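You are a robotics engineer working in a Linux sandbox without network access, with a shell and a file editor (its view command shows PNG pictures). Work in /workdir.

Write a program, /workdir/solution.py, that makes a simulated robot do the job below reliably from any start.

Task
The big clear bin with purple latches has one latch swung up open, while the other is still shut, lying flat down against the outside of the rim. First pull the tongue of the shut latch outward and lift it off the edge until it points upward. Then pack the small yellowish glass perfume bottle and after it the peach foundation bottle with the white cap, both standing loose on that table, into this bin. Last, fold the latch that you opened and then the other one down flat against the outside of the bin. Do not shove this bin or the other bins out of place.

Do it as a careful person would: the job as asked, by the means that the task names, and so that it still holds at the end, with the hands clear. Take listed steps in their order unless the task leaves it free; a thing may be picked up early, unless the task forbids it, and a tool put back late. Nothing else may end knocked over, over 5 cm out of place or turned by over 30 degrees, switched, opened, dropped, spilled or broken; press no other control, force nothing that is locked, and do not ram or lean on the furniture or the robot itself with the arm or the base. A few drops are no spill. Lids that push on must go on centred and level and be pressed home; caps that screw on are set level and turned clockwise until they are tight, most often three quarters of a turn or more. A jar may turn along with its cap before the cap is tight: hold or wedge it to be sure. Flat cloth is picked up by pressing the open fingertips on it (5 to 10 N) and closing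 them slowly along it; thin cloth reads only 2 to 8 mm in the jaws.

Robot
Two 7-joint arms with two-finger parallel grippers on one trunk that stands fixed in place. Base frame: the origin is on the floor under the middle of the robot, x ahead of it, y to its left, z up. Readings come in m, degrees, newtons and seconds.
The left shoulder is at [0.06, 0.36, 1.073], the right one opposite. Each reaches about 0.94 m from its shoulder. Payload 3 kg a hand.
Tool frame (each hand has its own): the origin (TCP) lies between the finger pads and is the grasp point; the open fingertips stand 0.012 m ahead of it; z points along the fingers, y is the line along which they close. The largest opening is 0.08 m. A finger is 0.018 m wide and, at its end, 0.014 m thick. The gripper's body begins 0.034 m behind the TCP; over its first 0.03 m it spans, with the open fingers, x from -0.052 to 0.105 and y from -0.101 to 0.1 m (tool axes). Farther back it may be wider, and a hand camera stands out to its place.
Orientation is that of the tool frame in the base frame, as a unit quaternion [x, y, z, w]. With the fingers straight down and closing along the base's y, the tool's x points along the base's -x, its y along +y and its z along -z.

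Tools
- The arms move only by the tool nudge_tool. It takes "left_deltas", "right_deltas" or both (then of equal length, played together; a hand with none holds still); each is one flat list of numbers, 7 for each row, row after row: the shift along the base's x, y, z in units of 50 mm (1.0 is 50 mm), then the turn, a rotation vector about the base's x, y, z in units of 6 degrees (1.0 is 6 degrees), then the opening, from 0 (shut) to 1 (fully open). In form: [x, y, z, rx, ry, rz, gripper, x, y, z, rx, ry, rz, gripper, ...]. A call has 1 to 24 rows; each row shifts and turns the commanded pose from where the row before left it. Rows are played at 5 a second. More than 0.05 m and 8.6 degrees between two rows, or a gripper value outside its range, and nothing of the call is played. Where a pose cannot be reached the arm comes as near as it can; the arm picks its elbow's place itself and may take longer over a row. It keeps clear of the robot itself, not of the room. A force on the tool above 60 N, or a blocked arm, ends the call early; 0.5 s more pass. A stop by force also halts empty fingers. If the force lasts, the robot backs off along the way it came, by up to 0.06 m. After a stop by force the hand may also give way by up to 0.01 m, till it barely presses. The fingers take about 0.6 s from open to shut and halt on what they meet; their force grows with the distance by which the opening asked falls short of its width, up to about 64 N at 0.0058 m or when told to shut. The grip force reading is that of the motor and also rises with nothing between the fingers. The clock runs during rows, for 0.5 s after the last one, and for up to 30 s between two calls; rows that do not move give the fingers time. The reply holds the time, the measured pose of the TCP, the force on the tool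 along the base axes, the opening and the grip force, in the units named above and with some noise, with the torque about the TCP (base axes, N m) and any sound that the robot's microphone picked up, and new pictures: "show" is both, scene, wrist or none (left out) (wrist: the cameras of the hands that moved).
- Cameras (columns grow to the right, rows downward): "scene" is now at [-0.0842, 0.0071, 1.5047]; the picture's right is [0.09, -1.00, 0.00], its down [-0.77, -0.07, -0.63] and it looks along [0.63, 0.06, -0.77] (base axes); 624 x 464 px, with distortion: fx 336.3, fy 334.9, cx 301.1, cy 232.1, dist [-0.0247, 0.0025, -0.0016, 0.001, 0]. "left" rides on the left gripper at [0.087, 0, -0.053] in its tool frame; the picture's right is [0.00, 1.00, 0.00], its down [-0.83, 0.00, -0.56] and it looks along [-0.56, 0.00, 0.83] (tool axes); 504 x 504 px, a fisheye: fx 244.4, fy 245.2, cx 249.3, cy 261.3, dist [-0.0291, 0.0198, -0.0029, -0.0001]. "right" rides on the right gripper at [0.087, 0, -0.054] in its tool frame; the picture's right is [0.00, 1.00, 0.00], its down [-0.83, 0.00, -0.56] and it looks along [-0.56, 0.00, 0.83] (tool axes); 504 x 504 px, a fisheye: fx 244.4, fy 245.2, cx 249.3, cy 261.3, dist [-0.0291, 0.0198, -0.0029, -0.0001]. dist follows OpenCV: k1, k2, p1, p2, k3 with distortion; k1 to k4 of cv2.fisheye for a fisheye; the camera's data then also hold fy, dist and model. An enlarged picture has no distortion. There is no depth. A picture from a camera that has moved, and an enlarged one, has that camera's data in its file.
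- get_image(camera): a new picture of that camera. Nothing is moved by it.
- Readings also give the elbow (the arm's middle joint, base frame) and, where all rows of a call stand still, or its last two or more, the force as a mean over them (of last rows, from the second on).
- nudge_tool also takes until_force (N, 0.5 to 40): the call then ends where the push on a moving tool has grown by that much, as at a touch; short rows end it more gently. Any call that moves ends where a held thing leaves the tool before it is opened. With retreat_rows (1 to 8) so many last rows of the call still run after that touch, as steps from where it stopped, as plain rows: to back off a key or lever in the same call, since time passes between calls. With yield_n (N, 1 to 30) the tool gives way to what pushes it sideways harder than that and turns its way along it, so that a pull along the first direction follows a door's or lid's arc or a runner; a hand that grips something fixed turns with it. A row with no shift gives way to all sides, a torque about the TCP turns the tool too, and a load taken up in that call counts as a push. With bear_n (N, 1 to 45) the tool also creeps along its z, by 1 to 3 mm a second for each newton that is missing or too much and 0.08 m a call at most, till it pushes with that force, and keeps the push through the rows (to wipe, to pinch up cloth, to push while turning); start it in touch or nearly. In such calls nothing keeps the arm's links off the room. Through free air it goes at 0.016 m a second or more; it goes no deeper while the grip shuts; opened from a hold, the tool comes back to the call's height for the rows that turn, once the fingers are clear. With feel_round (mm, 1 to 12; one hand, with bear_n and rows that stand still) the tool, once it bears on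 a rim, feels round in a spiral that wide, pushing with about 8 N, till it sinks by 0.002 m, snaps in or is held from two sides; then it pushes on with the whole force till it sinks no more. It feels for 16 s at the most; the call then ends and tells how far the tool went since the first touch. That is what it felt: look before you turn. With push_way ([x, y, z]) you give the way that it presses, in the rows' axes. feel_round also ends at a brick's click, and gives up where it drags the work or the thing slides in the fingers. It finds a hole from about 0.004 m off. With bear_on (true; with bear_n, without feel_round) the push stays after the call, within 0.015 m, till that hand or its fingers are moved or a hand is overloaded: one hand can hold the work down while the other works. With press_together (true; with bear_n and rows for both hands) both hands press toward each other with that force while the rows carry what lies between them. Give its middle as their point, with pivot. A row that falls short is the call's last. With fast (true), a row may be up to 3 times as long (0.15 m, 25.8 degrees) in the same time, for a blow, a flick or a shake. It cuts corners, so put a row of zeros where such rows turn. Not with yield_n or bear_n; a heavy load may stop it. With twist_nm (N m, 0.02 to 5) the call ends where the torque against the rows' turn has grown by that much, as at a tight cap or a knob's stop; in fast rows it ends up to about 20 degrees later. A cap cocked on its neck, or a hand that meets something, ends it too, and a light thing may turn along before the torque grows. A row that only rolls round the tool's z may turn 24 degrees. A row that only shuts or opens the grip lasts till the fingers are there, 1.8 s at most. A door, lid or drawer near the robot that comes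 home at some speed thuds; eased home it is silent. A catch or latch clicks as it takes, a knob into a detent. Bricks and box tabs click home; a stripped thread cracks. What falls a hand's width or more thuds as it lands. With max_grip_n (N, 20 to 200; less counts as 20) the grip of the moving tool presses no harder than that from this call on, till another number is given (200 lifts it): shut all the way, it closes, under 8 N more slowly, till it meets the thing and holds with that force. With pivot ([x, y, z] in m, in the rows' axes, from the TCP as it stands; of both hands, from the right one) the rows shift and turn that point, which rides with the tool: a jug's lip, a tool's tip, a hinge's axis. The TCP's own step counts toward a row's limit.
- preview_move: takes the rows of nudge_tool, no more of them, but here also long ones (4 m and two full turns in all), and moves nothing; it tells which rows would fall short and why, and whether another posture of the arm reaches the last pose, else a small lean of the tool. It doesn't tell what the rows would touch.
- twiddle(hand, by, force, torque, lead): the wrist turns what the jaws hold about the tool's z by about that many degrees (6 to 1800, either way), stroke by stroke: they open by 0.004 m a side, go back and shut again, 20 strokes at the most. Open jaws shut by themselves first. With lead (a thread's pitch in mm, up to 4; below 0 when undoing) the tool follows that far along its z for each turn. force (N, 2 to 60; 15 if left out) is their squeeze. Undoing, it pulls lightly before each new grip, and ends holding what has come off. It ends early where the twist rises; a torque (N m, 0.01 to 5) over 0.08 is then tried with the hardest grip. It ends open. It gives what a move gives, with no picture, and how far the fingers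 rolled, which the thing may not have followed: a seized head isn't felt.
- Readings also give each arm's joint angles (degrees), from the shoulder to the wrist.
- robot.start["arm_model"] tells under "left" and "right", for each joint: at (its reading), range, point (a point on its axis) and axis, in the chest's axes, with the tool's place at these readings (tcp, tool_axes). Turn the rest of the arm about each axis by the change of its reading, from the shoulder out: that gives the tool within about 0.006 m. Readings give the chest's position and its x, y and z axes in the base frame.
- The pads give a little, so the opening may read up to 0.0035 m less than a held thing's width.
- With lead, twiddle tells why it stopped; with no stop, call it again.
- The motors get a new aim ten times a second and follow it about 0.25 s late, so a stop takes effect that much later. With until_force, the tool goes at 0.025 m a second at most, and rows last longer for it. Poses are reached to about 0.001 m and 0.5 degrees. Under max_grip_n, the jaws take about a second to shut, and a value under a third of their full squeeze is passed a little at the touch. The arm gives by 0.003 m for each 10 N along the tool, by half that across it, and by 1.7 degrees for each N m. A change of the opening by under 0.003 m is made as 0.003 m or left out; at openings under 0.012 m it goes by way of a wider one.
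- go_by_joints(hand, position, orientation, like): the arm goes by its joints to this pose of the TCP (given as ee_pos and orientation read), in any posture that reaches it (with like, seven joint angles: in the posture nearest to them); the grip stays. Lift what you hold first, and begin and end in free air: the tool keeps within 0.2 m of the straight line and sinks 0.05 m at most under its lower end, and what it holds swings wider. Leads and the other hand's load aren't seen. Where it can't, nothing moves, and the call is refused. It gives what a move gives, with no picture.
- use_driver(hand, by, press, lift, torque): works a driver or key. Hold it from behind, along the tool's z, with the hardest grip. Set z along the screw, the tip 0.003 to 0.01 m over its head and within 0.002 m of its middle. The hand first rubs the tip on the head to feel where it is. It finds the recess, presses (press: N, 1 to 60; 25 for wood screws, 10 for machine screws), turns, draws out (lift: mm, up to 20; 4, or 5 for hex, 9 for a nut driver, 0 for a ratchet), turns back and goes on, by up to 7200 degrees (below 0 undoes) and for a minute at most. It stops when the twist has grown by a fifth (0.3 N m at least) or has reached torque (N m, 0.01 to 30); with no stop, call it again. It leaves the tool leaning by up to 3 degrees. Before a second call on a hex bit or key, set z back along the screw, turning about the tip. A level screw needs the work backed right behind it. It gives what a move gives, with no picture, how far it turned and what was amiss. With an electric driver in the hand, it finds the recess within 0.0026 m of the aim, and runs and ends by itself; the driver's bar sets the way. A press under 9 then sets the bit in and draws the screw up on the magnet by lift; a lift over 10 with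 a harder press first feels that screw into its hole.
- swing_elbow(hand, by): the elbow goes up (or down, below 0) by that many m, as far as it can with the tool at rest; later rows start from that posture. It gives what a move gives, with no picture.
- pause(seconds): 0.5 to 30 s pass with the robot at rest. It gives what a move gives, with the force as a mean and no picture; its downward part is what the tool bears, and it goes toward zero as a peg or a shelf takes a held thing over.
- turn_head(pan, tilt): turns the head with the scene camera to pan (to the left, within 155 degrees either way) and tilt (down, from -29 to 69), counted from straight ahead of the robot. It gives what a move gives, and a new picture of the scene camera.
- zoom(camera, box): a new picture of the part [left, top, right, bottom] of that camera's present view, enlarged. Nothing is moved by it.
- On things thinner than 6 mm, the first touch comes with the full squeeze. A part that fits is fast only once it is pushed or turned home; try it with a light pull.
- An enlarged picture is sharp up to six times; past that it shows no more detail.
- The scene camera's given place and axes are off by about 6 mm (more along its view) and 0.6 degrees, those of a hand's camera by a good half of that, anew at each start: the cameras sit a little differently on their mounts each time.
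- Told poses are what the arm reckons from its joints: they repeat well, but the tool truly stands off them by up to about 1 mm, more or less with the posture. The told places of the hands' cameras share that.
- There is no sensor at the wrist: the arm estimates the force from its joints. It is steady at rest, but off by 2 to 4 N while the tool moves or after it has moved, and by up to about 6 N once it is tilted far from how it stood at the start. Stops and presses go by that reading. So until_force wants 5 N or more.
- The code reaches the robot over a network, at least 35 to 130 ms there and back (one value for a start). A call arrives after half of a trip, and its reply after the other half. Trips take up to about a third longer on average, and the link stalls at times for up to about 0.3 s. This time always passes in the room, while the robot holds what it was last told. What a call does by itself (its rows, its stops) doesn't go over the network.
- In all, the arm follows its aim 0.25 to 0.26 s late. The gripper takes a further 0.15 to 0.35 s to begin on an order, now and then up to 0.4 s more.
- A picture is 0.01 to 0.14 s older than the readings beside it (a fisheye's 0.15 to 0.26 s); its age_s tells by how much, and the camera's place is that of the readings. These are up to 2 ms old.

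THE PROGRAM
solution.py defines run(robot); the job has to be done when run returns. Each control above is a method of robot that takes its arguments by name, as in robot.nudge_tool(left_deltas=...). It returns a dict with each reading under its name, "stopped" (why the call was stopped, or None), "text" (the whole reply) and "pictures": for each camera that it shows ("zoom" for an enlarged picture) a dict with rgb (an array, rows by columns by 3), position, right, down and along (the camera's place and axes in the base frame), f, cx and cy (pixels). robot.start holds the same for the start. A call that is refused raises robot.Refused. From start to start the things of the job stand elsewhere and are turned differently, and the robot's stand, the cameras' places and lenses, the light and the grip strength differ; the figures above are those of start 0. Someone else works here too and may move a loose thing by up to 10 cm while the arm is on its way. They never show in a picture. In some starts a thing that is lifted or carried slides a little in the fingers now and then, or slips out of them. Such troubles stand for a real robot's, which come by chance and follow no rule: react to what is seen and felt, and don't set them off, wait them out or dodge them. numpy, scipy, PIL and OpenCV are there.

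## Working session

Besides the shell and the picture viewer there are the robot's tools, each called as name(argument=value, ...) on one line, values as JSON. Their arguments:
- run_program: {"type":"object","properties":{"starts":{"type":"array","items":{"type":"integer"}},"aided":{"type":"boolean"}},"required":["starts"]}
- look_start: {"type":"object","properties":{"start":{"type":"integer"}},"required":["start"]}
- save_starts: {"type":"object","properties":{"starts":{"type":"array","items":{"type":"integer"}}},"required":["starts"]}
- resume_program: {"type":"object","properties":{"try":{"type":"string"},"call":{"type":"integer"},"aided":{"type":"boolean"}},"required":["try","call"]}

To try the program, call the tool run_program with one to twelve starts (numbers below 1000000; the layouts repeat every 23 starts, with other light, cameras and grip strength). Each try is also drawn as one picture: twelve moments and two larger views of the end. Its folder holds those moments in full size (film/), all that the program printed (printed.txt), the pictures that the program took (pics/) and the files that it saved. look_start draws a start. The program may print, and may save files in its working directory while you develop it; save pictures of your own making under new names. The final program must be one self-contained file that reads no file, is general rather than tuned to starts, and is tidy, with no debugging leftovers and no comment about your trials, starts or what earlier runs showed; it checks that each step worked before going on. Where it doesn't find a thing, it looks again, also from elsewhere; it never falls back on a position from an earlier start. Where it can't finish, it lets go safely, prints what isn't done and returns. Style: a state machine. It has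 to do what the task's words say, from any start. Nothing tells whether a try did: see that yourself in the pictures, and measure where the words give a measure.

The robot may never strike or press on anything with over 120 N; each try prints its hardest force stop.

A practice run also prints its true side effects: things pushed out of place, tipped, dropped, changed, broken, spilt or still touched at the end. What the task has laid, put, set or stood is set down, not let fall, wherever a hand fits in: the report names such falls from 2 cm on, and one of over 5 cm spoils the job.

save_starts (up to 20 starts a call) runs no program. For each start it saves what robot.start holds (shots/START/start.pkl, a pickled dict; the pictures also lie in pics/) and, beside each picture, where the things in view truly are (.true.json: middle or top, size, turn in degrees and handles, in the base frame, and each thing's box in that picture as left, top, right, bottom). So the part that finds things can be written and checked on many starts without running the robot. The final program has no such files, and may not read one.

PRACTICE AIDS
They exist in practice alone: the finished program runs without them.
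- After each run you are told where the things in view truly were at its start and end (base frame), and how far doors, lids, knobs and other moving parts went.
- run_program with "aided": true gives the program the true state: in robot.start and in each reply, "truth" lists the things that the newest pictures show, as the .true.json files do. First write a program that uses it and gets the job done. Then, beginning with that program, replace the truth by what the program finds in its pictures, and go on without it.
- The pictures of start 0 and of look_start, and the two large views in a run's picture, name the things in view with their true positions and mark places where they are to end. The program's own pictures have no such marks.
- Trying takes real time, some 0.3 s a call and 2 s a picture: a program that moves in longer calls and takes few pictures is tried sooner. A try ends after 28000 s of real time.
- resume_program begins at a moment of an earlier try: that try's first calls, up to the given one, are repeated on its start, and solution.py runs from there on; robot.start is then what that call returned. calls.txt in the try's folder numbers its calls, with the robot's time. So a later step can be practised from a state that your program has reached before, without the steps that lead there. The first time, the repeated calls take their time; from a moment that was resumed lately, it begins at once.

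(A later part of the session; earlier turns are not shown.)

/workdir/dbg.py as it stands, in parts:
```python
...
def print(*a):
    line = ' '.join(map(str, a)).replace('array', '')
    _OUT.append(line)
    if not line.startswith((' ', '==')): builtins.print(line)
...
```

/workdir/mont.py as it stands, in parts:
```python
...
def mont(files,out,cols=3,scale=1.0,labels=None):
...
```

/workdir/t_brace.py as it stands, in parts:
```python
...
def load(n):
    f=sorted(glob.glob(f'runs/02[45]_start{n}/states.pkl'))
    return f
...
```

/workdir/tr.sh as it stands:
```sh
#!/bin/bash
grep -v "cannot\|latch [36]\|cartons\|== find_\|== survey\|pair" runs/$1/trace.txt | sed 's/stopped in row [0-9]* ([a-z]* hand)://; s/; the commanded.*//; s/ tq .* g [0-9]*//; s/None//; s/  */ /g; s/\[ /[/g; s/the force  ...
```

run_program(starts=[374808,358203,721306,806821,778395,816576,805468,500213,482298,398217,673575,854245])

```text
start 374808: the program ran to its end; ended at 531 s after 417 calls; force stops 0; side effects: none; picture: runs/066_start374808/film.png
truly, at the start (base frame, m): purple bin latch middle [0.701, -0.128, 0.904], turned to 0.0 degrees (shut 0.0, open 180.0); slim perfume bottle middle [0.707, -0.337, 0.781], turned 60.0 degrees; brow kit bin middle [0.706, 0.06, 0.826], turned -1.0 degrees; peach foundation bottle middle [0.605, -0.243, 0.795], turned 77.0 degrees; purple bin latch middle [0.711, 0.248, 0.921], turned to 180.0 degrees (shut 0.0, open 180.0); cream brow kit middle [0.668, 0.126, 0.782], turned 106.0 degrees
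truly, at the end (base frame, m): purple bin latch middle [0.702, -0.128, 0.904], turned to 0.0 degrees (shut 0.0, open 180.0); slim perfume bottle middle [0.734, 0.113, 0.833], turned 77.0 degrees; brow kit bin middle [0.706, 0.06, 0.826], turned -1.0 degrees; peach foundation bottle middle [0.668, 0.126, 0.847], turned 102.0 degrees; purple bin latch middle [0.711, 0.248, 0.904], turned to 0.0 degrees (shut 0.0, open 180.0); wand concealer bag middle [0.231, 0.729, 0.905], turned 8.0 degrees; wand concealer bag middle [0.226, 0.727, 0.869], turned 99.0 degrees; wand concealer bag middle [0.292, 0.727, 0.832], turned 7.0 degrees; wand concealer bag middle [0.212, 0.75, 0.833], turned 172.0 degrees; wand concealer bag middle [0.535, 0.742, 0.886], turned -7.0 degrees; wand concealer bag middle [0.483, 0.646, 0.831], turned 157.0 degrees; lip balm bag middle [0.276, 0.632, 0.785], turned -54.0 degrees; lip balm bag middle [0.341, 0.61, 0.783], turned 175.0 degrees; wand concealer bag middle [0.351, 0.684, 0.788], turned -94.0 degrees; wand concealer bag middle [0.39, 0.689, 0.791], turned -54.0 degrees; bagged bin middle [0.274, 0.692, 0.793], turned -6.0 degrees
truly, parts that move: purple bin latch turns from 0 (shut) to 180 (open) degrees: 0 at the start, 0 to 121.1 on the way, 121.1 at the end; purple bin latch turns from 0 (shut) to 180 (open) degrees: 180 at the start, 0 to 180 on the way, 0 at the end; purple bin latch turns from 0 (shut) to 180 (open) degrees: 180 at the start, 0 to 180 on the way, 0 at the end; purple bin latch turns from 0 (shut) to 180 (open) degrees: 9 at the start, -0 to 9 on the way, 0 at the end; purple bin latch turns from 0 (shut) to 180 (open) degrees: 180 at the start, 11.1 to 180 on the way, 11.1 at the end; purple bin latch turns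 from 0 (shut) to 180 (open) degrees: -0 at the start, -0 to -0 on the way, -0 at the end; purple bin latch turns from 0 (shut) to 180 (open) degrees: 180 at the start, 180 to 180 on the way, 180 at the end; purple bin latch turns from 0 (shut) to 180 (open) degrees: 4.6 at the start, 4.6 to 4.6 on the way, 4.6 at the end
Done.

start 358203: the program ran to its end; ended at 417 s after 317 calls; force stops 0; side effects: none; picture: runs/066_start358203/film.png
truly, at the start (base frame, m): purple bin latch middle [0.72, 0.071, 0.918], turned to 0.0 degrees (shut 0.0, open 180.0); slim perfume bottle middle [0.638, 0.015, 0.794], turned -141.0 degrees; brow kit bin middle [0.707, 0.259, 0.839], turned 4.0 degrees; peach foundation bottle middle [0.599, -0.31, 0.808], turned 139.0 degrees; purple bin latch middle [0.693, 0.446, 0.934], turned to 180.0 degrees (shut 0.0, open 180.0)
truly, at the end (base frame, m): purple bin latch middle [0.72, 0.071, 0.918], turned to 0.0 degrees (shut 0.0, open 180.0); slim perfume bottle middle [0.733, 0.312, 0.846], turned 156.0 degrees; brow kit bin middle [0.706, 0.258, 0.839], turned 4.0 degrees; peach foundation bottle middle [0.659, 0.321, 0.86], turned -35.0 degrees; purple bin latch middle [0.693, 0.446, 0.918], turned to 0.0 degrees (shut 0.0, open 180.0); wand concealer bag middle [0.108, 0.786, 0.919], turned 15.0 degrees; wand concealer bag middle [0.37, 0.737, 0.844], turned 166.0 degrees; wand concealer bag middle [0.409, 0.839, 0.899], turned 0.0 degrees; wand concealer bag middle [0.53, 0.76, 0.906], turned -23.0 degrees; wand concealer bag middle [0.104, 0.783, 0.883], turned 106.0 degrees; wand concealer bag middle [0.17, 0.792, 0.845], turned 14.0 degrees; lip balm bag middle [0.233, 0.683, 0.796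], turned -178.0 degrees; wand concealer bag middle [0.494, 0.739, 0.85], turned 1.0 degrees; wand concealer bag middle [0.381, 0.862, 0.866], turned 177.0 degrees; wand concealer bag middle [0.271, 0.768, 0.804], turned -48.0 degrees; wand concealer bag middle [0.233, 0.757, 0.801], turned -87.0 degrees
truly, parts that move: purple bin latch turns from 0 (shut) to 180 (open) degrees: 0 at the start, 0 to 0 on the way, 0 at the end; purple bin latch turns from 0 (shut) to 180 (open) degrees: 180 at the start, -0 to 180 on the way, 0 at the end; purple bin latch turns from 0 (shut) to 180 (open) degrees: 0 at the start, 0 to 0.2 on the way, 0 at the end; purple bin latch turns from 0 (shut) to 180 (open) degrees: 180 at the start, 11.1 to 180 on the way, 11.1 at the end; purple bin latch turns from 0 (shut) to 180 (open) degrees: 27 at the start, 12.6 to 180 on the way, 12.6 at the end; purple bin latch turns from 0 (shut) to 180 (open) degrees: 180 at the start, 180 to 180 on the way, 180 at the end; purple bin latch turns from 0 (shut) to 180 (open) degrees: 10.8 at the start, 10.8 to 10.8 on the way, 10.8 at the end; purple bin latch turns from 0 (shut) to 180 (open) degrees: 180 at the start, 180 to 180 on the way, 180 at the end
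Done.

start 721306: the program ran to its end; ended at 456 s after 342 calls; force stops 0; side effects: none; picture: runs/066_start721306/film.png
truly, at the start (base frame, m): purple bin latch middle [0.719, 0.103, 0.901], turned to 0.0 degrees (shut 0.0, open 180.0); slim perfume bottle middle [0.655, -0.178, 0.778], turned -2.0 degrees; brow kit bin middle [0.719, 0.291, 0.823], turned 0.0 degrees; peach foundation bottle middle [0.648, -0.33, 0.792], turned -46.0 degrees; purple bin latch middle [0.72, 0.479, 0.918], turned to 180.0 degrees (shut 0.0, open 180.0); mascara bag middle [0.666, 0.208, 0.791], turned 87.0 degrees; cream brow kit middle [0.679, 0.356, 0.779], turned 107.0 degrees; mascara bag middle [0.665, 0.374, 0.755], turned 91.0 degrees; mascara bag middle [0.665, 0.209, 0.755], turned 89.0 degrees; navy brow kit middle [0.751, 0.196, 0.815], turned 108.0 degrees
truly, at the end (base frame, m): purple bin latch middle [0.718, 0.104, 0.901], turned to 0.0 degrees (shut 0.0, open 180.0); slim perfume bottle middle [0.746, 0.342, 0.83], turned 69.0 degrees; brow kit bin middle [0.719, 0.292, 0.823], turned 0.0 degrees; peach foundation bottle middle [0.679, 0.355, 0.844], turned 9.0 degrees; purple bin latch middle [0.72, 0.48, 0.901], turned to 0.0 degrees (shut 0.0, open 180.0); wand concealer bag middle [0.54, 0.78, 0.89], turned -24.0 degrees
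truly, parts that move: purple bin latch turns from 0 (shut) to 180 (open) degrees: 0 at the start, 0 to 0.1 on the way, 0.1 at the end; purple bin latch turns from 0 (shut) to 180 (open) degrees: 180 at the start, 3.4 to 180 on the way, 3.4 at the end; purple bin latch turns from 0 (shut) to 180 (open) degrees: 14.8 at the start, 0 to 180 on the way, 0 at the end; purple bin latch turns from 0 (shut) to 180 (open) degrees: 11 at the start, -0 to 11 on the way, 0 at the end; purple bin latch turns from 0 (shut) to 180 (open) degrees: 180 at the start, -0 to 180 on the way, 0 at the end
Done.

start 806821: the program ran to its end; ended at 1143 s after 763 calls; force stops 0; side effects: none; picture: runs/066_start806821/film.png
truly, at the start (base frame, m): purple bin latch middle [0.706, 0.111, 0.9], turned to 0.0 degrees (shut 0.0, open 180.0); slim perfume bottle middle [0.725, -0.099, 0.777], turned -75.0 degrees; brow kit bin middle [0.685, 0.298, 0.822], turned 6.0 degrees; peach foundation bottle middle [0.775, -0.224, 0.791], turned 75.0 degrees; purple bin latch middle [0.665, 0.485, 0.917], turned to 180.0 degrees (shut 0.0, open 180.0); cream brow kit middle [0.638, 0.358, 0.778], turned 114.0 degrees; mascara bag middle [0.622, 0.374, 0.754], turned 97.0 degrees; wand concealer bag middle [0.451, 0.764, 0.889], turned -18.0 degrees; cream brow kit middle [0.71, 0.355, 0.778], turned 117.0 degrees; silver mascara middle [0.84, 0.489, 0.852], turned 26.0 degrees; mascara bag middle [0.642, 0.209, 0.79], turned 93.0 degrees
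truly, at the end (base frame, m): purple bin latch middle [0.707, 0.113, 0.9], turned to 0.0 degrees (shut 0.0, open 180.0); slim perfume bottle middle [0.707, 0.357, 0.829], turned -10.0 degrees; brow kit bin middle [0.686, 0.3, 0.822], turned 7.0 degrees; peach foundation bottle middle [0.637, 0.358, 0.843], turned -166.0 degrees; purple bin latch middle [0.664, 0.486, 0.9], turned to 0.0 degrees (shut 0.0, open 180.0); wand concealer bag middle [0.451, 0.764, 0.889], turned -18.0 degrees; wand concealer bag middle [0.293, 0.727, 0.827], turned 169.0 degrees; wand concealer bag middle [0.416, 0.74, 0.833], turned 6.0 degrees; wand concealer bag middle [0.442, 0.857, 0.872], turned -143.0 degrees
truly, parts that move: purple bin latch turns from 0 (shut) to 180 (open) degrees: 0 at the start, 0 to 0 on the way, 0 at the end; purple bin latch turns from 0 (shut) to 180 (open) degrees: 180 at the start, 180 to 180 on the way, 180 at the end; purple bin latch turns from 0 (shut) to 180 (open) degrees: 0.1 at the start, 0.1 to 0.1 on the way, 0.1 at the end; purple bin latch turns from 0 (shut) to 180 (open) degrees: 180 at the start, -0 to 180 on the way, 0 at the end; purple bin latch turns from 0 (shut) to 180 (open) degrees: 21.4 at the start, 0 to 180 on the way, 0 at the end; purple bin latch turns from 0 (shut) to 180 (open) degrees: 10.6 at the start, 0 to 10.6 on the way, 0 at the end; purple bin latch turns from 0 (shut) to 180 (open) degrees: 180 at the start, 11 to 180 on the way, 11 at the end; purple bin latch turns from 0 (shut) to 180 (open) degrees: -0 at the start, -0 to -0 on the way, -0 at the end
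SET_ASIDE: the foundation bottle is not in the fingers
STOW: the foundation bottle is not in the fingers
SET_ASIDE: the foundation bottle is not in the fingers
SET_ASIDE: the foundation bottle is not in the fingers
PICK: the foundation bottle seems to have moved
SET_ASIDE: the foundation bottle is not in the fingers
SET_ASIDE: the foundation bottle is not in the fingers
Done.

start 778395: the program ran to its end; ended at 431 s after 316 calls; force stops 0; side effects: none; picture: runs/066_start778395/film.png
truly, at the start (base frame, m): purple bin latch middle [0.702, 0.042, 0.902], turned to 0.0 degrees (shut 0.0, open 180.0); slim perfume bottle middle [0.564, -0.287, 0.778], turned -63.0 degrees; brow kit bin middle [0.711, 0.23, 0.823], turned -3.0 degrees; peach foundation bottle middle [0.545, -0.097, 0.792], turned -14.0 degrees; purple bin latch middle [0.72, 0.418, 0.919], turned to 180.0 degrees (shut 0.0, open 180.0); cream brow kit middle [0.674, 0.296, 0.779], turned 105.0 degrees; mascara bag middle [0.654, 0.149, 0.791], turned 84.0 degrees
truly, at the end (base frame, m): purple bin latch middle [0.703, 0.044, 0.902], turned to 0.0 degrees (shut 0.0, open 180.0); slim perfume bottle middle [0.743, 0.28, 0.83], turned 11.0 degrees; brow kit bin middle [0.712, 0.232, 0.823], turned -3.0 degrees; peach foundation bottle middle [0.672, 0.293, 0.844], turned 24.0 degrees; purple bin latch middle [0.72, 0.42, 0.902], turned to 0.0 degrees (shut 0.0, open 180.0); wand concealer bag middle [0.134, 0.784, 0.903], turned 11.0 degrees; wand concealer bag middle [0.129, 0.782, 0.867], turned 102.0 degrees
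truly, parts that move: purple bin latch turns from 0 (shut) to 180 (open) degrees: 0 at the start, 0 to 0 on the way, 0 at the end; purple bin latch turns from 0 (shut) to 180 (open) degrees: 180 at the start, 5 to 180 on the way, 5 at the end; purple bin latch turns from 0 (shut) to 180 (open) degrees: 0 at the start, 0 to 0 on the way, 0 at the end; purple bin latch turns from 0 (shut) to 180 (open) degrees: 0.1 at the start, 0 to 180 on the way, 0 at the end; purple bin latch turns from 0 (shut) to 180 (open) degrees: 180 at the start, 11 to 180 on the way, 11 at the end; purple bin latch turns from 0 (shut) to 180 (open) degrees: 11.1 at the start, 7.5 to 11.1 on the way, 7.5 at the end; purple bin latch turns from 0 (shut) to 180 (open) degrees: 180 at the start, 180 to 180 on the way, 180 at the end; purple bin latch turns from 0 (shut) to 180 (open) degrees: -0 at the start, -0 to -0 on the way, 0 at the end
Done.

start 816576: the program ran to its end; ended at 413 s after 317 calls; force stops 0; side effects: none; picture: runs/066_start816576/film.png
truly, at the start (base frame, m): purple bin latch middle [0.689, 0.168, 0.905], turned to 0.0 degrees (shut 0.0, open 180.0); slim perfume bottle middle [0.75, -0.004, 0.781], turned -151.0 degrees; brow kit bin middle [0.671, 0.355, 0.826], turned 5.0 degrees; peach foundation bottle middle [0.652, -0.246, 0.795], turned 114.0 degrees; purple bin latch middle [0.654, 0.542, 0.922], turned to 180.0 degrees (shut 0.0, open 180.0); navy brow kit middle [0.711, 0.264, 0.818], turned 113.0 degrees; mascara bag middle [0.626, 0.267, 0.794], turned 92.0 degrees; mascara bag middle [0.732, 0.275, 0.794], turned 96.0 degrees; white brow kit middle [0.905, 0.011, 0.802], turned 104.0 degrees
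truly, at the end (base frame, m): purple bin latch middle [0.687, 0.168, 0.905], turned to 0.0 degrees (shut 0.0, open 180.0); slim perfume bottle middle [0.695, 0.412, 0.833], turned -118.0 degrees; brow kit bin middle [0.67, 0.356, 0.826], turned 5.0 degrees; peach foundation bottle middle [0.624, 0.416, 0.847], turned -45.0 degrees; purple bin latch middle [0.654, 0.543, 0.905], turned to 0.0 degrees (shut 0.0, open 180.0); wand concealer bag middle [0.446, 0.825, 0.893], turned -19.0 degrees; wand concealer bag middle [0.287, 0.792, 0.831], turned 169.0 degrees; wand concealer bag middle [0.41, 0.802, 0.838], turned 5.0 degrees
truly, parts that move: purple bin latch turns from 0 (shut) to 180 (open) degrees: 0 at the start, 0 to 0 on the way, 0 at the end; purple bin latch turns from 0 (shut) to 180 (open) degrees: 180 at the start, 180 to 180 on the way, 180 at the end; purple bin latch turns from 0 (shut) to 180 (open) degrees: 0.1 at the start, 0.1 to 0.1 on the way, 0.1 at the end; purple bin latch turns from 0 (shut) to 180 (open) degrees: 27.6 at the start, 23.9 to 121.9 on the way, 121.9 at the end; purple bin latch turns from 0 (shut) to 180 (open) degrees: 180 at the start, 180 to 180 on the way, 180 at the end; purple bin latch turns from 0 (shut) to 180 (open) degrees: 180 at the start, 10.7 to 180 on the way, 10.7 at the end; purple bin latch turns from 0 (shut) to 180 (open) degrees: 180 at the start, -0 to 180 on the way, 0 at the end; purple bin latch turns from 0 (shut) to 180 (open) degrees: 10.9 at the start, 2.2 to 10.9 on the way, 2.2 at the end
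Done.

start 805468: the program ran to its end; ended at 459 s after 343 calls; force stops 0; side effects: none; picture: runs/066_start805468/film.png
truly, at the start (base frame, m): purple bin latch middle [0.708, 0.112, 0.906], turned to 0.0 degrees (shut 0.0, open 180.0); slim perfume bottle middle [0.602, -0.368, 0.783], turned 113.0 degrees; brow kit bin middle [0.652, 0.292, 0.828], turned 17.0 degrees; peach foundation bottle middle [0.74, -0.066, 0.797], turned 122.0 degrees; purple bin latch middle [0.597, 0.471, 0.923], turned to 180.0 degrees (shut 0.0, open 180.0); cream brow kit middle [0.595, 0.342, 0.784], turned 125.0 degrees
truly, at the end (base frame, m): purple bin latch middle [0.707, 0.112, 0.906], turned to 0.0 degrees (shut 0.0, open 180.0); slim perfume bottle middle [0.665, 0.352, 0.835], turned 147.0 degrees; brow kit bin middle [0.652, 0.292, 0.828], turned 17.0 degrees; peach foundation bottle middle [0.592, 0.341, 0.849], turned -58.0 degrees; purple bin latch middle [0.597, 0.472, 0.906], turned to 0.0 degrees (shut 0.0, open 180.0); wand concealer bag middle [0.487, 0.764, 0.895], turned -20.0 degrees; wand concealer bag middle [0.362, 0.838, 0.888], turned 2.0 degrees; wand concealer bag middle [0.327, 0.734, 0.832], turned 167.0 degrees; wand concealer bag middle [0.451, 0.742, 0.839], turned 3.0 degrees; wand concealer bag middle [0.333, 0.86, 0.854], turned 179.0 degrees
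truly, parts that move: purple bin latch turns from 0 (shut) to 180 (open) degrees: 0 at the start, 0 to 0 on the way, 0 at the end; purple bin latch turns from 0 (shut) to 180 (open) degrees: 180 at the start, 180 to 180 on the way, 180 at the end; purple bin latch turns from 0 (shut) to 180 (open) degrees: 180 at the start, -0 to 180 on the way, 0 at the end; purple bin latch turns from 0 (shut) to 180 (open) degrees: 0.4 at the start, 0 to 121.5 on the way, 0 at the end; purple bin latch turns from 0 (shut) to 180 (open) degrees: 180 at the start, 11.9 to 180 on the way, 11.9 at the end; purple bin latch turns from 0 (shut) to 180 (open) degrees: 180 at the start, 10.6 to 180 on the way, 10.6 at the end; purple bin latch turns from 0 (shut) to 180 (open) degrees: 8.9 at the start, 8.9 to 8.9 on the way, 8.9 at the end; purple bin latch turns from 0 (shut) to 180 (open) degrees: 180 at the start, 180 to 180 on the way, 180 at the end
Done.

start 500213: the program ran to its end; ended at 513 s after 380 calls; force stops 0; side effects: none; picture: runs/066_start500213/film.png
truly, at the start (base frame, m): purple bin latch middle [0.681, 0.113, 0.918], turned to 0.0 degrees (shut 0.0, open 180.0); slim perfume bottle middle [0.733, -0.344, 0.795], turned 109.0 degrees; brow kit bin middle [0.694, 0.3, 0.84], turned -4.0 degrees; peach foundation bottle middle [0.669, -0.121, 0.809], turned -54.0 degrees; purple bin latch middle [0.708, 0.488, 0.935], turned to 180.0 degrees (shut 0.0, open 180.0)
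truly, at the end (base frame, m): purple bin latch middle [0.681, 0.112, 0.918], turned to 0.0 degrees (shut 0.0, open 180.0); slim perfume bottle middle [0.727, 0.355, 0.847], turned 114.0 degrees; brow kit bin middle [0.694, 0.3, 0.84], turned -4.0 degrees; peach foundation bottle middle [0.657, 0.367, 0.861], turned -14.0 degrees; purple bin latch middle [0.707, 0.487, 0.918], turned to 0.0 degrees (shut 0.0, open 180.0); wand concealer bag middle [0.444, 0.737, 0.845], turned 156.0 degrees; wand concealer bag middle [0.254, 0.82, 0.846], turned 6.0 degrees; wand concealer bag middle [0.497, 0.832, 0.9], turned -8.0 degrees; lip balm bag middle [0.301, 0.703, 0.797], turned 174.0 degrees; lip balm bag middle [0.235, 0.725, 0.799], turned -57.0 degrees
truly, parts that move: purple bin latch turns from 0 (shut) to 180 (open) degrees: 0 at the start, 0 to 180 on the way, 0 at the end; purple bin latch turns from 0 (shut) to 180 (open) degrees: 180 at the start, 10.9 to 180 on the way, 10.9 at the end; purple bin latch turns from 0 (shut) to 180 (open) degrees: 0 at the start, 0 to 0 on the way, 0 at the end; purple bin latch turns from 0 (shut) to 180 (open) degrees: 10.3 at the start, -0 to 10.3 on the way, 0 at the end
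SET_ASIDE: the perfume bottle is not in the fingers
Done.

start 482298: the program ran to its end; ended at 471 s after 344 calls; force stops 0; side effects: none; picture: runs/066_start482298/film.png
truly, at the start (base frame, m): purple bin latch middle [0.712, 0.031, 0.91], turned to 0.0 degrees (shut 0.0, open 180.0); slim perfume bottle middle [0.631, -0.377, 0.786], turned -175.0 degrees; brow kit bin middle [0.724, 0.218, 0.831], turned -4.0 degrees; peach foundation bottle middle [0.764, -0.116, 0.8], turned -82.0 degrees; purple bin latch middle [0.737, 0.406, 0.927], turned to 180.0 degrees (shut 0.0, open 180.0)
truly, at the end (base frame, m): purple bin latch middle [0.711, 0.03, 0.91], turned to 0.0 degrees (shut 0.0, open 180.0); slim perfume bottle middle [0.756, 0.27, 0.838], turned -42.0 degrees; brow kit bin middle [0.724, 0.218, 0.831], turned -4.0 degrees; peach foundation bottle middle [0.686, 0.284, 0.852], turned 65.0 degrees; purple bin latch middle [0.737, 0.406, 0.91], turned to 0.0 degrees (shut 0.0, open 180.0); wand concealer bag middle [0.414, 0.71, 0.836], turned 159.0 degrees; wand concealer bag middle [0.463, 0.808, 0.892], turned -5.0 degrees; wand concealer bag middle [0.576, 0.718, 0.899], turned -28.0 degrees; lip balm bag middle [0.273, 0.67, 0.789], turned 177.0 degrees; wand concealer bag middle [0.437, 0.833, 0.858], turned 171.0 degrees; wand concealer bag middle [0.319, 0.751, 0.796], turned -55.0 degrees; wand concealer bag middle [0.28, 0.744, 0.793], turned -92.0 degrees; lip balm bag middle [0.207, 0.69, 0.79], turned -55.0 degrees
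truly, parts that move: purple bin latch turns from 0 (shut) to 180 (open) degrees: 0 at the start, 0 to 180 on the way, 0 at the end; purple bin latch turns from 0 (shut) to 180 (open) degrees: 180 at the start, -0 to 180 on the way, 0 at the end; purple bin latch turns from 0 (shut) to 180 (open) degrees: 180 at the start, 180 to 180 on the way, 180 at the end; purple bin latch turns from 0 (shut) to 180 (open) degrees: 0 at the start, 0 to 0 on the way, 0 at the end; purple bin latch turns from 0 (shut) to 180 (open) degrees: 10.9 at the start, 3.8 to 10.9 on the way, 3.8 at the end; purple bin latch turns from 0 (shut) to 180 (open) degrees: 0 at the start, 0 to 0 on the way, 0 at the end
Done.

start 398217: the program ran to its end; ended at 604 s after 486 calls; force stops 0; side effects: perfume bottle was dropped, not set down; slim perfume bottle was let fall 7 cm into its place; picture: runs/066_start398217/film.png
truly, at the start (base frame, m): purple bin latch middle [0.722, 0.104, 0.914], turned to 0.0 degrees (shut 0.0, open 180.0); slim perfume bottle middle [0.836, -0.3, 0.791], turned -16.0 degrees; brow kit bin middle [0.718, 0.292, 0.836], turned 1.0 degrees; peach foundation bottle middle [0.671, -0.248, 0.805], turned 68.0 degrees; purple bin latch middle [0.713, 0.48, 0.931], turned to 180.0 degrees (shut 0.0, open 180.0)
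truly, at the end (base frame, m): purple bin latch middle [0.723, 0.106, 0.931], turned to 180.0 degrees (shut 0.0, open 180.0); slim perfume bottle middle [0.817, -0.329, 0.791], turned -18.0 degrees; brow kit bin middle [0.718, 0.294, 0.836], turned 2.0 degrees; peach foundation bottle middle [0.63, -0.626, 0.805], turned 45.0 degrees; purple bin latch middle [0.713, 0.482, 0.931], turned to 180.0 degrees (shut 0.0, open 180.0); wand concealer bag middle [0.363, 0.754, 0.84], turned 165.0 degrees; wand concealer bag middle [0.402, 0.855, 0.896], turned 0.0 degrees; wand concealer bag middle [0.524, 0.776, 0.903], turned -23.0 degrees; wand concealer bag middle [0.487, 0.755, 0.847], turned 1.0 degrees; lip balm bag middle [0.226, 0.701, 0.793], turned -178.0 degrees; wand concealer bag middle [0.163, 0.81, 0.842], turned 14.0 degrees; wand concealer bag middle [0.374, 0.878, 0.862], turned 176.0 degrees
truly, parts that move: purple bin latch turns from 0 (shut) to 180 (open) degrees: 0 at the start, 0 to 0 on the way, 0 at the end; purple bin latch turns from 0 (shut) to 180 (open) degrees: 180 at the start, 180 to 180 on the way, 180 at the end; purple bin latch turns from 0 (shut) to 180 (open) degrees: 0 at the start, 0 to 13.1 on the way, 13.1 at the end; purple bin latch turns from 0 (shut) to 180 (open) degrees: 180 at the start, 180 to 180 on the way, 180 at the end; purple bin latch turns from 0 (shut) to 180 (open) degrees: 11.6 at the start, 11.6 to 180 on the way, 180 at the end; purple bin latch turns from 0 (shut) to 180 (open) degrees: 180 at the start, 180 to 180 on the way, 180 at the end
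PICK: the right hand did not get through: stopped in row 6 (right hand): the force on the tool changed by as much as was asked; the commanded pose now lies on the row's line, as far along as the tool got
PICK: the right hand did not get through: stopped in row 7 (right hand): the force on the tool changed by as much as was asked; the commanded pose now lies on the row's line, as far along as the tool got
PICK: the right hand did not get through: stopped in row 9 (right hand): the force on the tool changed by as much as was asked; the commanded pose now lies on the row's line, as far along as the tool got
PICK: the right hand did not get through: stopped in row 6 (right hand): the force on the tool changed by as much as was asked; the commanded pose now lies on the row's line, as far along as the tool got
SET_ASIDE: the perfume bottle is not in the fingers
PULL_OUT: no hand gets at the perfume bottle
PULL_OUT: no hand gets at the perfume bottle
PULL_OUT: no hand gets at the perfume bottle
Not done: pack the perfume bottle; pack the foundation bottle; fold the latch that was shut; fold the other latch.

start 673575: the program ran to its end; ended at 549 s after 373 calls; force stops 0; side effects: none; picture: runs/066_start673575/film.png
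truly, at the start (base frame, m): purple bin latch middle [0.685, -0.041, 0.913], turned to 0.0 degrees (shut 0.0, open 180.0); slim perfume bottle middle [0.779, -0.357, 0.79], turned -145.0 degrees; brow kit bin middle [0.7, 0.147, 0.835], turned -4.0 degrees; peach foundation bottle middle [0.708, -0.253, 0.804], turned 55.0 degrees; purple bin latch middle [0.715, 0.334, 0.93], turned to 180.0 degrees (shut 0.0, open 180.0); cream brow kit middle [0.665, 0.214, 0.791], turned 103.0 degrees; cream brow kit middle [0.735, 0.198, 0.791], turned 107.0 degrees; mascara bag middle [0.652, 0.233, 0.767], turned 86.0 degrees; mascara bag middle [0.641, 0.067, 0.803], turned 82.0 degrees
truly, at the end (base frame, m): purple bin latch middle [0.688, -0.04, 0.913], turned to 0.0 degrees (shut 0.0, open 180.0); slim perfume bottle middle [0.733, 0.2, 0.842], turned -99.0 degrees; brow kit bin middle [0.701, 0.148, 0.835], turned -4.0 degrees; peach foundation bottle middle [0.663, 0.216, 0.856], turned 46.0 degrees; purple bin latch middle [0.714, 0.335, 0.913], turned to 0.0 degrees (shut 0.0, open 180.0); wand concealer bag middle [0.168, 0.751, 0.914], turned 13.0 degrees; wand concealer bag middle [0.163, 0.749, 0.878], turned 104.0 degrees; wand concealer bag middle [0.47, 0.791, 0.895], turned -2.0 degrees; wand concealer bag middle [0.427, 0.691, 0.84], turned 163.0 degrees; wand concealer bag middle [0.229, 0.755, 0.841], turned 12.0 degrees; lip balm bag middle [0.289, 0.643, 0.792], turned 180.0 degrees; wand concealer bag middle [0.443, 0.815, 0.861], turned 174.0 degrees; wand concealer bag middle [0.148, 0.771, 0.843], turned 177.0 degrees; wand concealer bag middle [0.291, 0.717, 0.797], turned -89.0 degrees; wand concealer bag middle [0.33, 0.726, 0.8], turned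 -51.0 degrees; lip balm bag middle [0.221, 0.658, 0.794], turned -51.0 degrees
truly, parts that move: purple bin latch turns from 0 (shut) to 180 (open) degrees: 0 at the start, 0 to 0 on the way, 0 at the end; purple bin latch turns from 0 (shut) to 180 (open) degrees: 180 at the start, 180 to 180 on the way, 180 at the end; purple bin latch turns from 0 (shut) to 180 (open) degrees: 0 at the start, 0 to 0.2 on the way, 0.2 at the end; purple bin latch turns from 0 (shut) to 180 (open) degrees: 22.5 at the start, -0 to 180 on the way, 0 at the end; purple bin latch turns from 0 (shut) to 180 (open) degrees: 180 at the start, 11.4 to 180 on the way, 11.4 at the end; purple bin latch turns from 0 (shut) to 180 (open) degrees: 11 at the start, 11 to 11 on the way, 11 at the end; purple bin latch turns from 0 (shut) to 180 (open) degrees: 180 at the start, 180 to 180 on the way, 180 at the end; purple bin latch turns from 0 (shut) to 180 (open) degrees: 0 at the start, 0 to 0 on the way, 0 at the end
Done.

start 854245: the program ran to its end; ended at 370 s after 294 calls; force stops 0; side effects: none; picture: runs/066_start854245/film.png
truly, at the start (base frame, m): purple bin latch middle [0.502, -0.426, 0.917], turned to 0.0 degrees (shut 0.0, open 180.0); slim perfume bottle middle [0.391, -0.733, 0.794], turned -149.0 degrees; brow kit bin middle [0.645, -0.305, 0.839], turned -50.0 degrees; peach foundation bottle middle [0.252, -0.696, 0.808], turned -75.0 degrees; purple bin latch middle [0.789, -0.184, 0.934], turned to 180.0 degrees (shut 0.0, open 180.0); navy brow kit middle [0.594, -0.39, 0.831], turned 58.0 degrees; mascara bag middle [0.615, -0.401, 0.807], turned 41.0 degrees; mascara bag middle [0.547, -0.319, 0.807], turned 37.0 degrees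; mascara bag middle [0.617, -0.4, 0.771], turned 41.0 degrees; mascara bag middle [0.548, -0.317, 0.771], turned 40.0 degrees; white brow kit middle [0.609, -0.718, 0.815], turned 53.0 degrees; blush lip balm middle [0.759, -0.548, 0.842], turned -51.0 degrees; blush lip balm middle [0.756, -0.587, 0.842], turned 118.0 degrees; cream brow kit middle [0.609, -0.71, 0.797], turned -139.0 degrees
truly, at the end (base frame, m): purple bin latch middle [0.509, -0.421, 0.917], turned to 0.0 degrees (shut 0.0, open 180.0); slim perfume bottle middle [0.71, -0.283, 0.846], turned -82.0 degrees; brow kit bin middle [0.652, -0.299, 0.839], turned -50.0 degrees; peach foundation bottle middle [0.673, -0.229, 0.86], turned -32.0 degrees; purple bin latch middle [0.796, -0.178, 0.917], turned to 0.0 degrees (shut 0.0, open 180.0)
truly, parts that move: purple bin latch turns from 0 (shut) to 180 (open) degrees: 0 at the start, 0 to 0 on the way, 0 at the end; purple bin latch turns from 0 (shut) to 180 (open) degrees: 180 at the start, 180 to 180 on the way, 180 at the end; purple bin latch turns from 0 (shut) to 180 (open) degrees: 0 at the start, 0 to 0 on the way, 0 at the end; purple bin latch turns from 0 (shut) to 180 (open) degrees: 180 at the start, 180 to 180 on the way, 180 at the end; purple bin latch turns from 0 (shut) to 180 (open) degrees: 0.2 at the start, 0.2 to 0.2 on the way, 0.2 at the end; purple bin latch turns from 0 (shut) to 180 (open) degrees: 180 at the start, 180 to 180 on the way, 180 at the end; purple bin latch turns from 0 (shut) to 180 (open) degrees: 29 at the start, 29 to 29 on the way, 29 at the end; purple bin latch turns from 0 (shut) to 180 (open) degrees: 180 at the start, 180 to 180 on the way, 180 at the end
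Done.
```

View /workdir/runs/066_start398217/film.png

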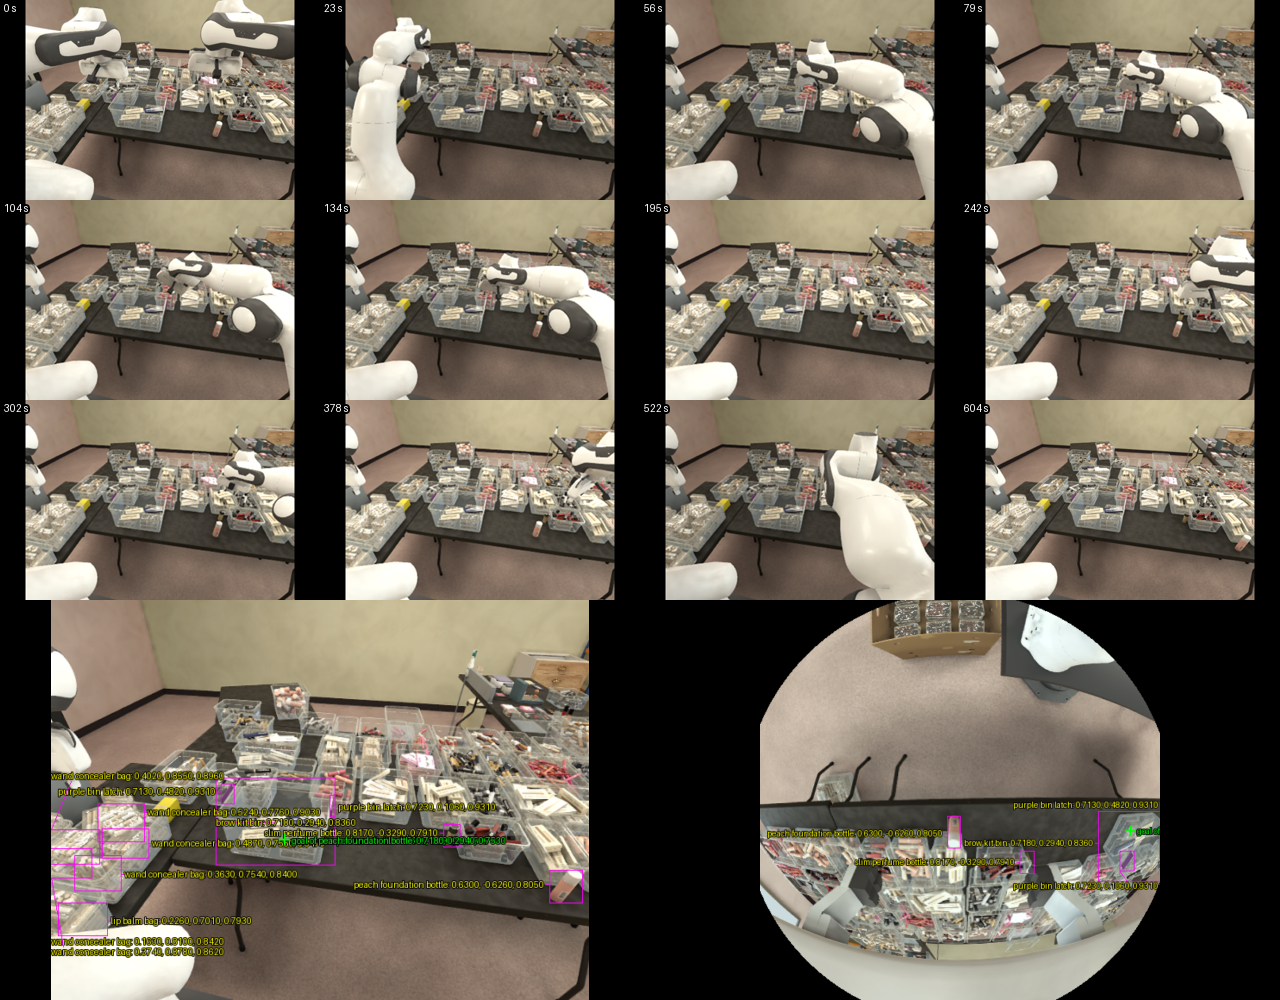

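```bash
cd /workdir; ls runs/066_start398217/pics | grep png | wc -l; cat runs/066_start398217/printed.txt | cut -c1-100; ls -d runs/* | awk -F'start' '{if ($2%23==18) print}'; cat src/*.py dbg.py > solution.py; cat mont.py
```

```text
108
PICK: the right hand did not get through: stopped in row 6 (right hand): the force on the tool chang
PICK: the right hand did not get through: stopped in row 7 (right hand): the force on the tool chang
PICK: the right hand did not get through: stopped in row 9 (right hand): the force on the tool chang
PICK: the right hand did not get through: stopped in row 6 (right hand): the force on the tool chang
SET_ASIDE: the perfume bottle is not in the fingers
PULL_OUT: no hand gets at the perfume bottle
PULL_OUT: no hand gets at the perfume bottle
PULL_OUT: no hand gets at the perfume bottle
Not done: pack the perfume bottle; pack the foundation bottle; fold the latch that was shut; fold th
runs/010_start18
runs/025_start41
runs/026_start41
runs/028_start41
runs/040_start6918
runs/041_start6918
runs/042_start6918
runs/042_start9218
runs/043_start483018
runs/065_start4618
runs/066_start398217
import sys,cv2,numpy as np
def mont(files,out,cols=3,scale=1.0,labels=None):
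    ims=[cv2.imread(f) if isinstance(f,str) else f for f in files]
    h=max(i.shape[0] for i in ims); w=max(i.shape[1] for i in ims)
    rows=(len(ims)+cols-1)//cols
    M=np.zeros((rows*h,cols*w,3),np.uint8)
    for k,i in enumerate(ims):
        i=i.copy()
        lab=labels[k] if labels else (files[k][-28:] if isinstance(files[k],str) else str(k))
        cv2.putText(i,str(lab),(3,14),0,0.45,(0,255,255),1)
        M[k//cols*h:k//cols*h+i.shape[0],k%cols*w:k%cols*w+i.shape[1]]=i
    if scale!=1: M=cv2.resize(M,None,fx=scale,fy=scale,interpolation=cv2.INTER_AREA if scale<1 else cv2.INTER_CUBIC)
    cv2.imwrite(out,M)
if __name__=='__main__':
    mont(sys.argv[4:],sys.argv[1],int(sys.argv[2]),float(sys.argv[3]))
```

run_program(starts=[398217], aided=true)

```text
start 398217: the program ran to its end; ended at 519 s after 377 calls; force stops 0; side effects: none; picture: runs/067_start398217/film.png
truly, at the start (base frame, m): purple bin latch middle [0.722, 0.104, 0.914], turned to 0.0 degrees (shut 0.0, open 180.0); slim perfume bottle middle [0.836, -0.3, 0.791], turned -16.0 degrees; brow kit bin middle [0.718, 0.292, 0.836], turned 1.0 degrees; peach foundation bottle middle [0.671, -0.248, 0.805], turned 68.0 degrees; purple bin latch middle [0.713, 0.48, 0.931], turned to 180.0 degrees (shut 0.0, open 180.0)
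truly, at the end (base frame, m): purple bin latch middle [0.721, 0.105, 0.914], turned to 0.0 degrees (shut 0.0, open 180.0); slim perfume bottle middle [0.746, 0.346, 0.843], turned 9.0 degrees; brow kit bin middle [0.717, 0.293, 0.836], turned 1.0 degrees; peach foundation bottle middle [0.677, 0.355, 0.857], turned -76.0 degrees; purple bin latch middle [0.713, 0.481, 0.914], turned to 0.0 degrees (shut 0.0, open 180.0); wand concealer bag middle [0.363, 0.754, 0.84], turned 165.0 degrees; wand concealer bag middle [0.402, 0.855, 0.896], turned 0.0 degrees; wand concealer bag middle [0.524, 0.776, 0.903], turned -23.0 degrees; wand concealer bag middle [0.487, 0.755, 0.847], turned 1.0 degrees; lip balm bag middle [0.226, 0.701, 0.793], turned -178.0 degrees; wand concealer bag middle [0.163, 0.81, 0.842], turned 14.0 degrees; wand concealer bag middle [0.374, 0.878, 0.862], turned 176.0 degrees
truly, parts that move: purple bin latch turns from 0 (shut) to 180 (open) degrees: 0 at the start, 0 to 0 on the way, 0 at the end; purple bin latch turns from 0 (shut) to 180 (open) degrees: 180 at the start, 5.8 to 180 on the way, 5.8 at the end; purple bin latch turns from 0 (shut) to 180 (open) degrees: 0 at the start, 0 to 0 on the way, 0 at the end; purple bin latch turns from 0 (shut) to 180 (open) degrees: 0.4 at the start, 0 to 0.4 on the way, 0 at the end; purple bin latch turns from 0 (shut) to 180 (open) degrees: 14.6 at the start, -0 to 180 on the way, 0 at the end; purple bin latch turns from 0 (shut) to 180 (open) degrees: 180 at the start, -0 to 180 on the way, 0 at the end; purple bin latch turns from 0 (shut) to 180 (open) degrees: 10.8 at the start, 10.8 to 10.8 on the way, 10.8 at the end; purple bin latch turns from 0 (shut) to 180 (open) degrees: 180 at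 the start, 180 to 180 on the way, 180 at the end
PICK: the right hand did not get through: stopped in row 8 (right hand): the force on the tool changed by as much as was asked; the commanded pose now lies on the row's line, as far along as the tool got
Done.
```

```bash
cd /workdir && bash tr.sh 067_start398217 | sed -n 4,24p; echo; bash tr.sh 065_start4618 | sed -n 3,12p; ls runs/066_start398217/pics/*.png | sed 's/.*\///' | sed -n '28,75p' | paste -sd' '; awk '$2>160 && $2<480 && $4=="get_image"{printf "%s:%s ",$1,$2}' runs/066_start398217/calls.txt
```

```text
 find perf 3 (1, ([0.838, -0.3 , 0.79 ])) 0.57 [([2., 0., -1.])]
 find foun 3 (1, ([0.671, -0.25 , 0.804])) 0.74 [([0., -2., -1.])]
== pick t=167
 find perf 3 (1, ([0.838, -0.302, 0.791])) 0.57 [([2., -2., -0.])]
 right True [0.838 -0.301 0.881] to [0.838 -0.302 0.881] lean 17 w 48.0 [-2.1 0.9 0. ] 
 find perf 1 (1, ([0.837, -0.301, 0.791])) 0.69 [([1., -1., -0.])]
 right False [0.839 -0.301 0.858] to [0.838 -0.302 0.831] lean 17 w 48.0 [-2. 1.1 0.1] touch
PICK: the right hand did not get through: touch
 find perf 3 (1, ([0.841, -0.302, 0.79 ])) 0.58 [([5., -2., -1.])]
 find foun 3 (1, ([0.672, -0.251, 0.804])) 0.76 [([1., -3., -1.])]
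== pick t=206
 find perf 3 (1, ([0.838, -0.302, 0.791])) 0.60 [([2., -2., -0.])]
 right True [0.838 -0.3 0.881] to [0.838 -0.302 0.881] lean 12 w 48.0 [-1.3 1. 0.3] 
 find perf 1 (1, ([0.837, -0.301, 0.791])) 0.67 [([1., -1., -0.])]
 right True [0.839 -0.301 0.832] to [0.838 -0.302 0.831] lean 12 w 48.0 [-1.2 1.6 1.9] 
 right True [0.839 -0.301 0.833] to [0.838 -0.302 0.831] lean 12 w 32.2 [-2.3 1.6 4.2] 
== set_aside t=236
 right False [0.691 -0.047 0.835] to [0.69 -0.048 0.81 ] lean 0 w 32.2 [-1.6 -0.7 -1.5] touch
 right False [0.69 -0.048 0.835] to [0.69 -0.048 0.81 ] lean 0 w 32.2 [-0.9 -0.1 -1.8] touch
== pick t=256
 find perf 3 (1, ([0.69 , -0.045, 0.791])) 0.62 [([2., -1., -0.])]

== pick t=104
 find perf 3 (1, ([0.837, -0.3 , 0.79 ])) 0.79 [([0., 0., -1.])]
 right True [0.838 -0.3 0.88 ] to [0.837 -0.3 0.88 ] lean 0 w 48.1 [2.3 -0.4 1.2] 
 find perf 1 (1, ([0.837, -0.3 , 0.79 ])) 0.89 [([0., 0., -1.])]
 right True [0.837 -0.298 0.832] to [0.837 -0.3 0.83 ] lean 0 w 47.9 [2.1 2.5 4.3] 
 right True [0.837 -0.3 0.831] to [0.837 -0.3 0.83 ] lean 0 w 32.5 [1.8 0.1 -0.3] 
== set_aside t=132
 right False [0.69 -0.067 0.831] to [0.689 -0.068 0.81 ] lean 0 w 32.5 [1.4 -0.1 -2.3] touch
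 right False [0.689 -0.067 0.831] to [0.689 -0.068 0.81 ] lean 0 w 32.5 [2.1 0.3 -1.9] touch
== pick t=153
136_right.png 141_right.png 145_right.png 151_left.png 156_left.png 162_right.png 166_right.png 170_right.png 175_right.png 179_right.png 183_right.png 189_right.png 196_right.png 200_right.png 205_right.png 209_right.png 213_right.png 218_right.png 223_right.png 230_right.png 235_right.png 239_right.png 243_right.png 247_right.png 252_right.png 257_right.png 264_right.png 268_right.png 273_right.png 277_right.png 281_right.png 285_right.png 291_right.png 299_right.png 303_right.png 307_right.png 311_right.png 315_right.png 319_right.png 325_right.png 339_right.png 343_right.png 348_right.png 352_right.png 356_right.png 360_right.png 364_right.png 369_right.png
137:160.5 141:163.2 145:165.9 149:171.5 153:174.4 157:177.3 162:186.8 168:200.8 172:203.5 176:206.2 180:211.8 184:214.8 188:217.7 193:227.1 199:240.3 203:243.0 207:245.7 211:251.3 215:254.2 219:257.1 224:267.2 230:280.2 234:282.9 238:285.6 242:291.2 246:294.1 250:297.0 255:308.3 262:322.5 266:325.2 270:327.9 274:333.5 278:336.4 282:339.3 287:349.6 300:374.3 304:377.0 308:379.7 312:386.2 316:389.2 320:392.1 324:397.8 328:400.7 332:403.6 337:412.0 351:437.4 355:440.3 359:443.4 363:449.1 367:452.1 371:455.0 376:463.5 
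```

```bash
cd /workdir && python3 - <<'E'
import json,glob,numpy as np
from mont import *
np.set_printoptions(precision=3,suppress=True)
F=sorted(glob.glob('runs/066_start398217/pics/*_right.png'))
sel=[]
for f in F:
    d=json.load(open(f[:-4]+'.json'))
    n=int(f.split('/')[-1][:3])
    if n<160: continue
    r,dn,al=map(np.array,(d['right'],d['down'],d['along'])); p=np.array(d['position'])
    x=-0.83*dn-0.56*al; z=-0.56*dn+0.83*al; tcp=p-0.087*x+0.054*z
    if tcp[2]<0.91:
        print(n,tcp,'lean %.0f'%np.degrees(np.arccos(min(1,-z[2]/np.linalg.norm(z)))),'z',z,'bearing %.0f'%np.degrees(np.arctan2(-x[1],-x[0]))); sel.append(f)
P='runs/066_start398217/pics/'
mont([P+'175_right.png',P+'179_right.png',P+'183_right.png']+sel[:6],'v/a.png',3,0.9)
E
```

```text
189 [ 0.837 -0.302  0.882] lean 1 z [ 0.011  0.004 -1.001] bearing -11
223 [ 0.838 -0.301  0.881] lean 27 z [ 0.372 -0.263 -0.891] bearing -5
257 [ 0.837 -0.301  0.882] lean 17 z [ 0.107 -0.274 -0.957] bearing -23
291 [ 0.838 -0.302  0.881] lean 0 z [-0.007 -0.001 -1.001] bearing 154
325 [ 0.837 -0.301  0.882] lean 42 z [ 0.39  -0.543 -0.745] bearing -30
378 [ 0.671 -0.249  0.896] lean 0 z [ 0.007 -0.004 -1.001] bearing 10
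419 [ 0.688 -0.168  0.896] lean 0 z [ 0.003 -0.003 -1.001] bearing 17
```

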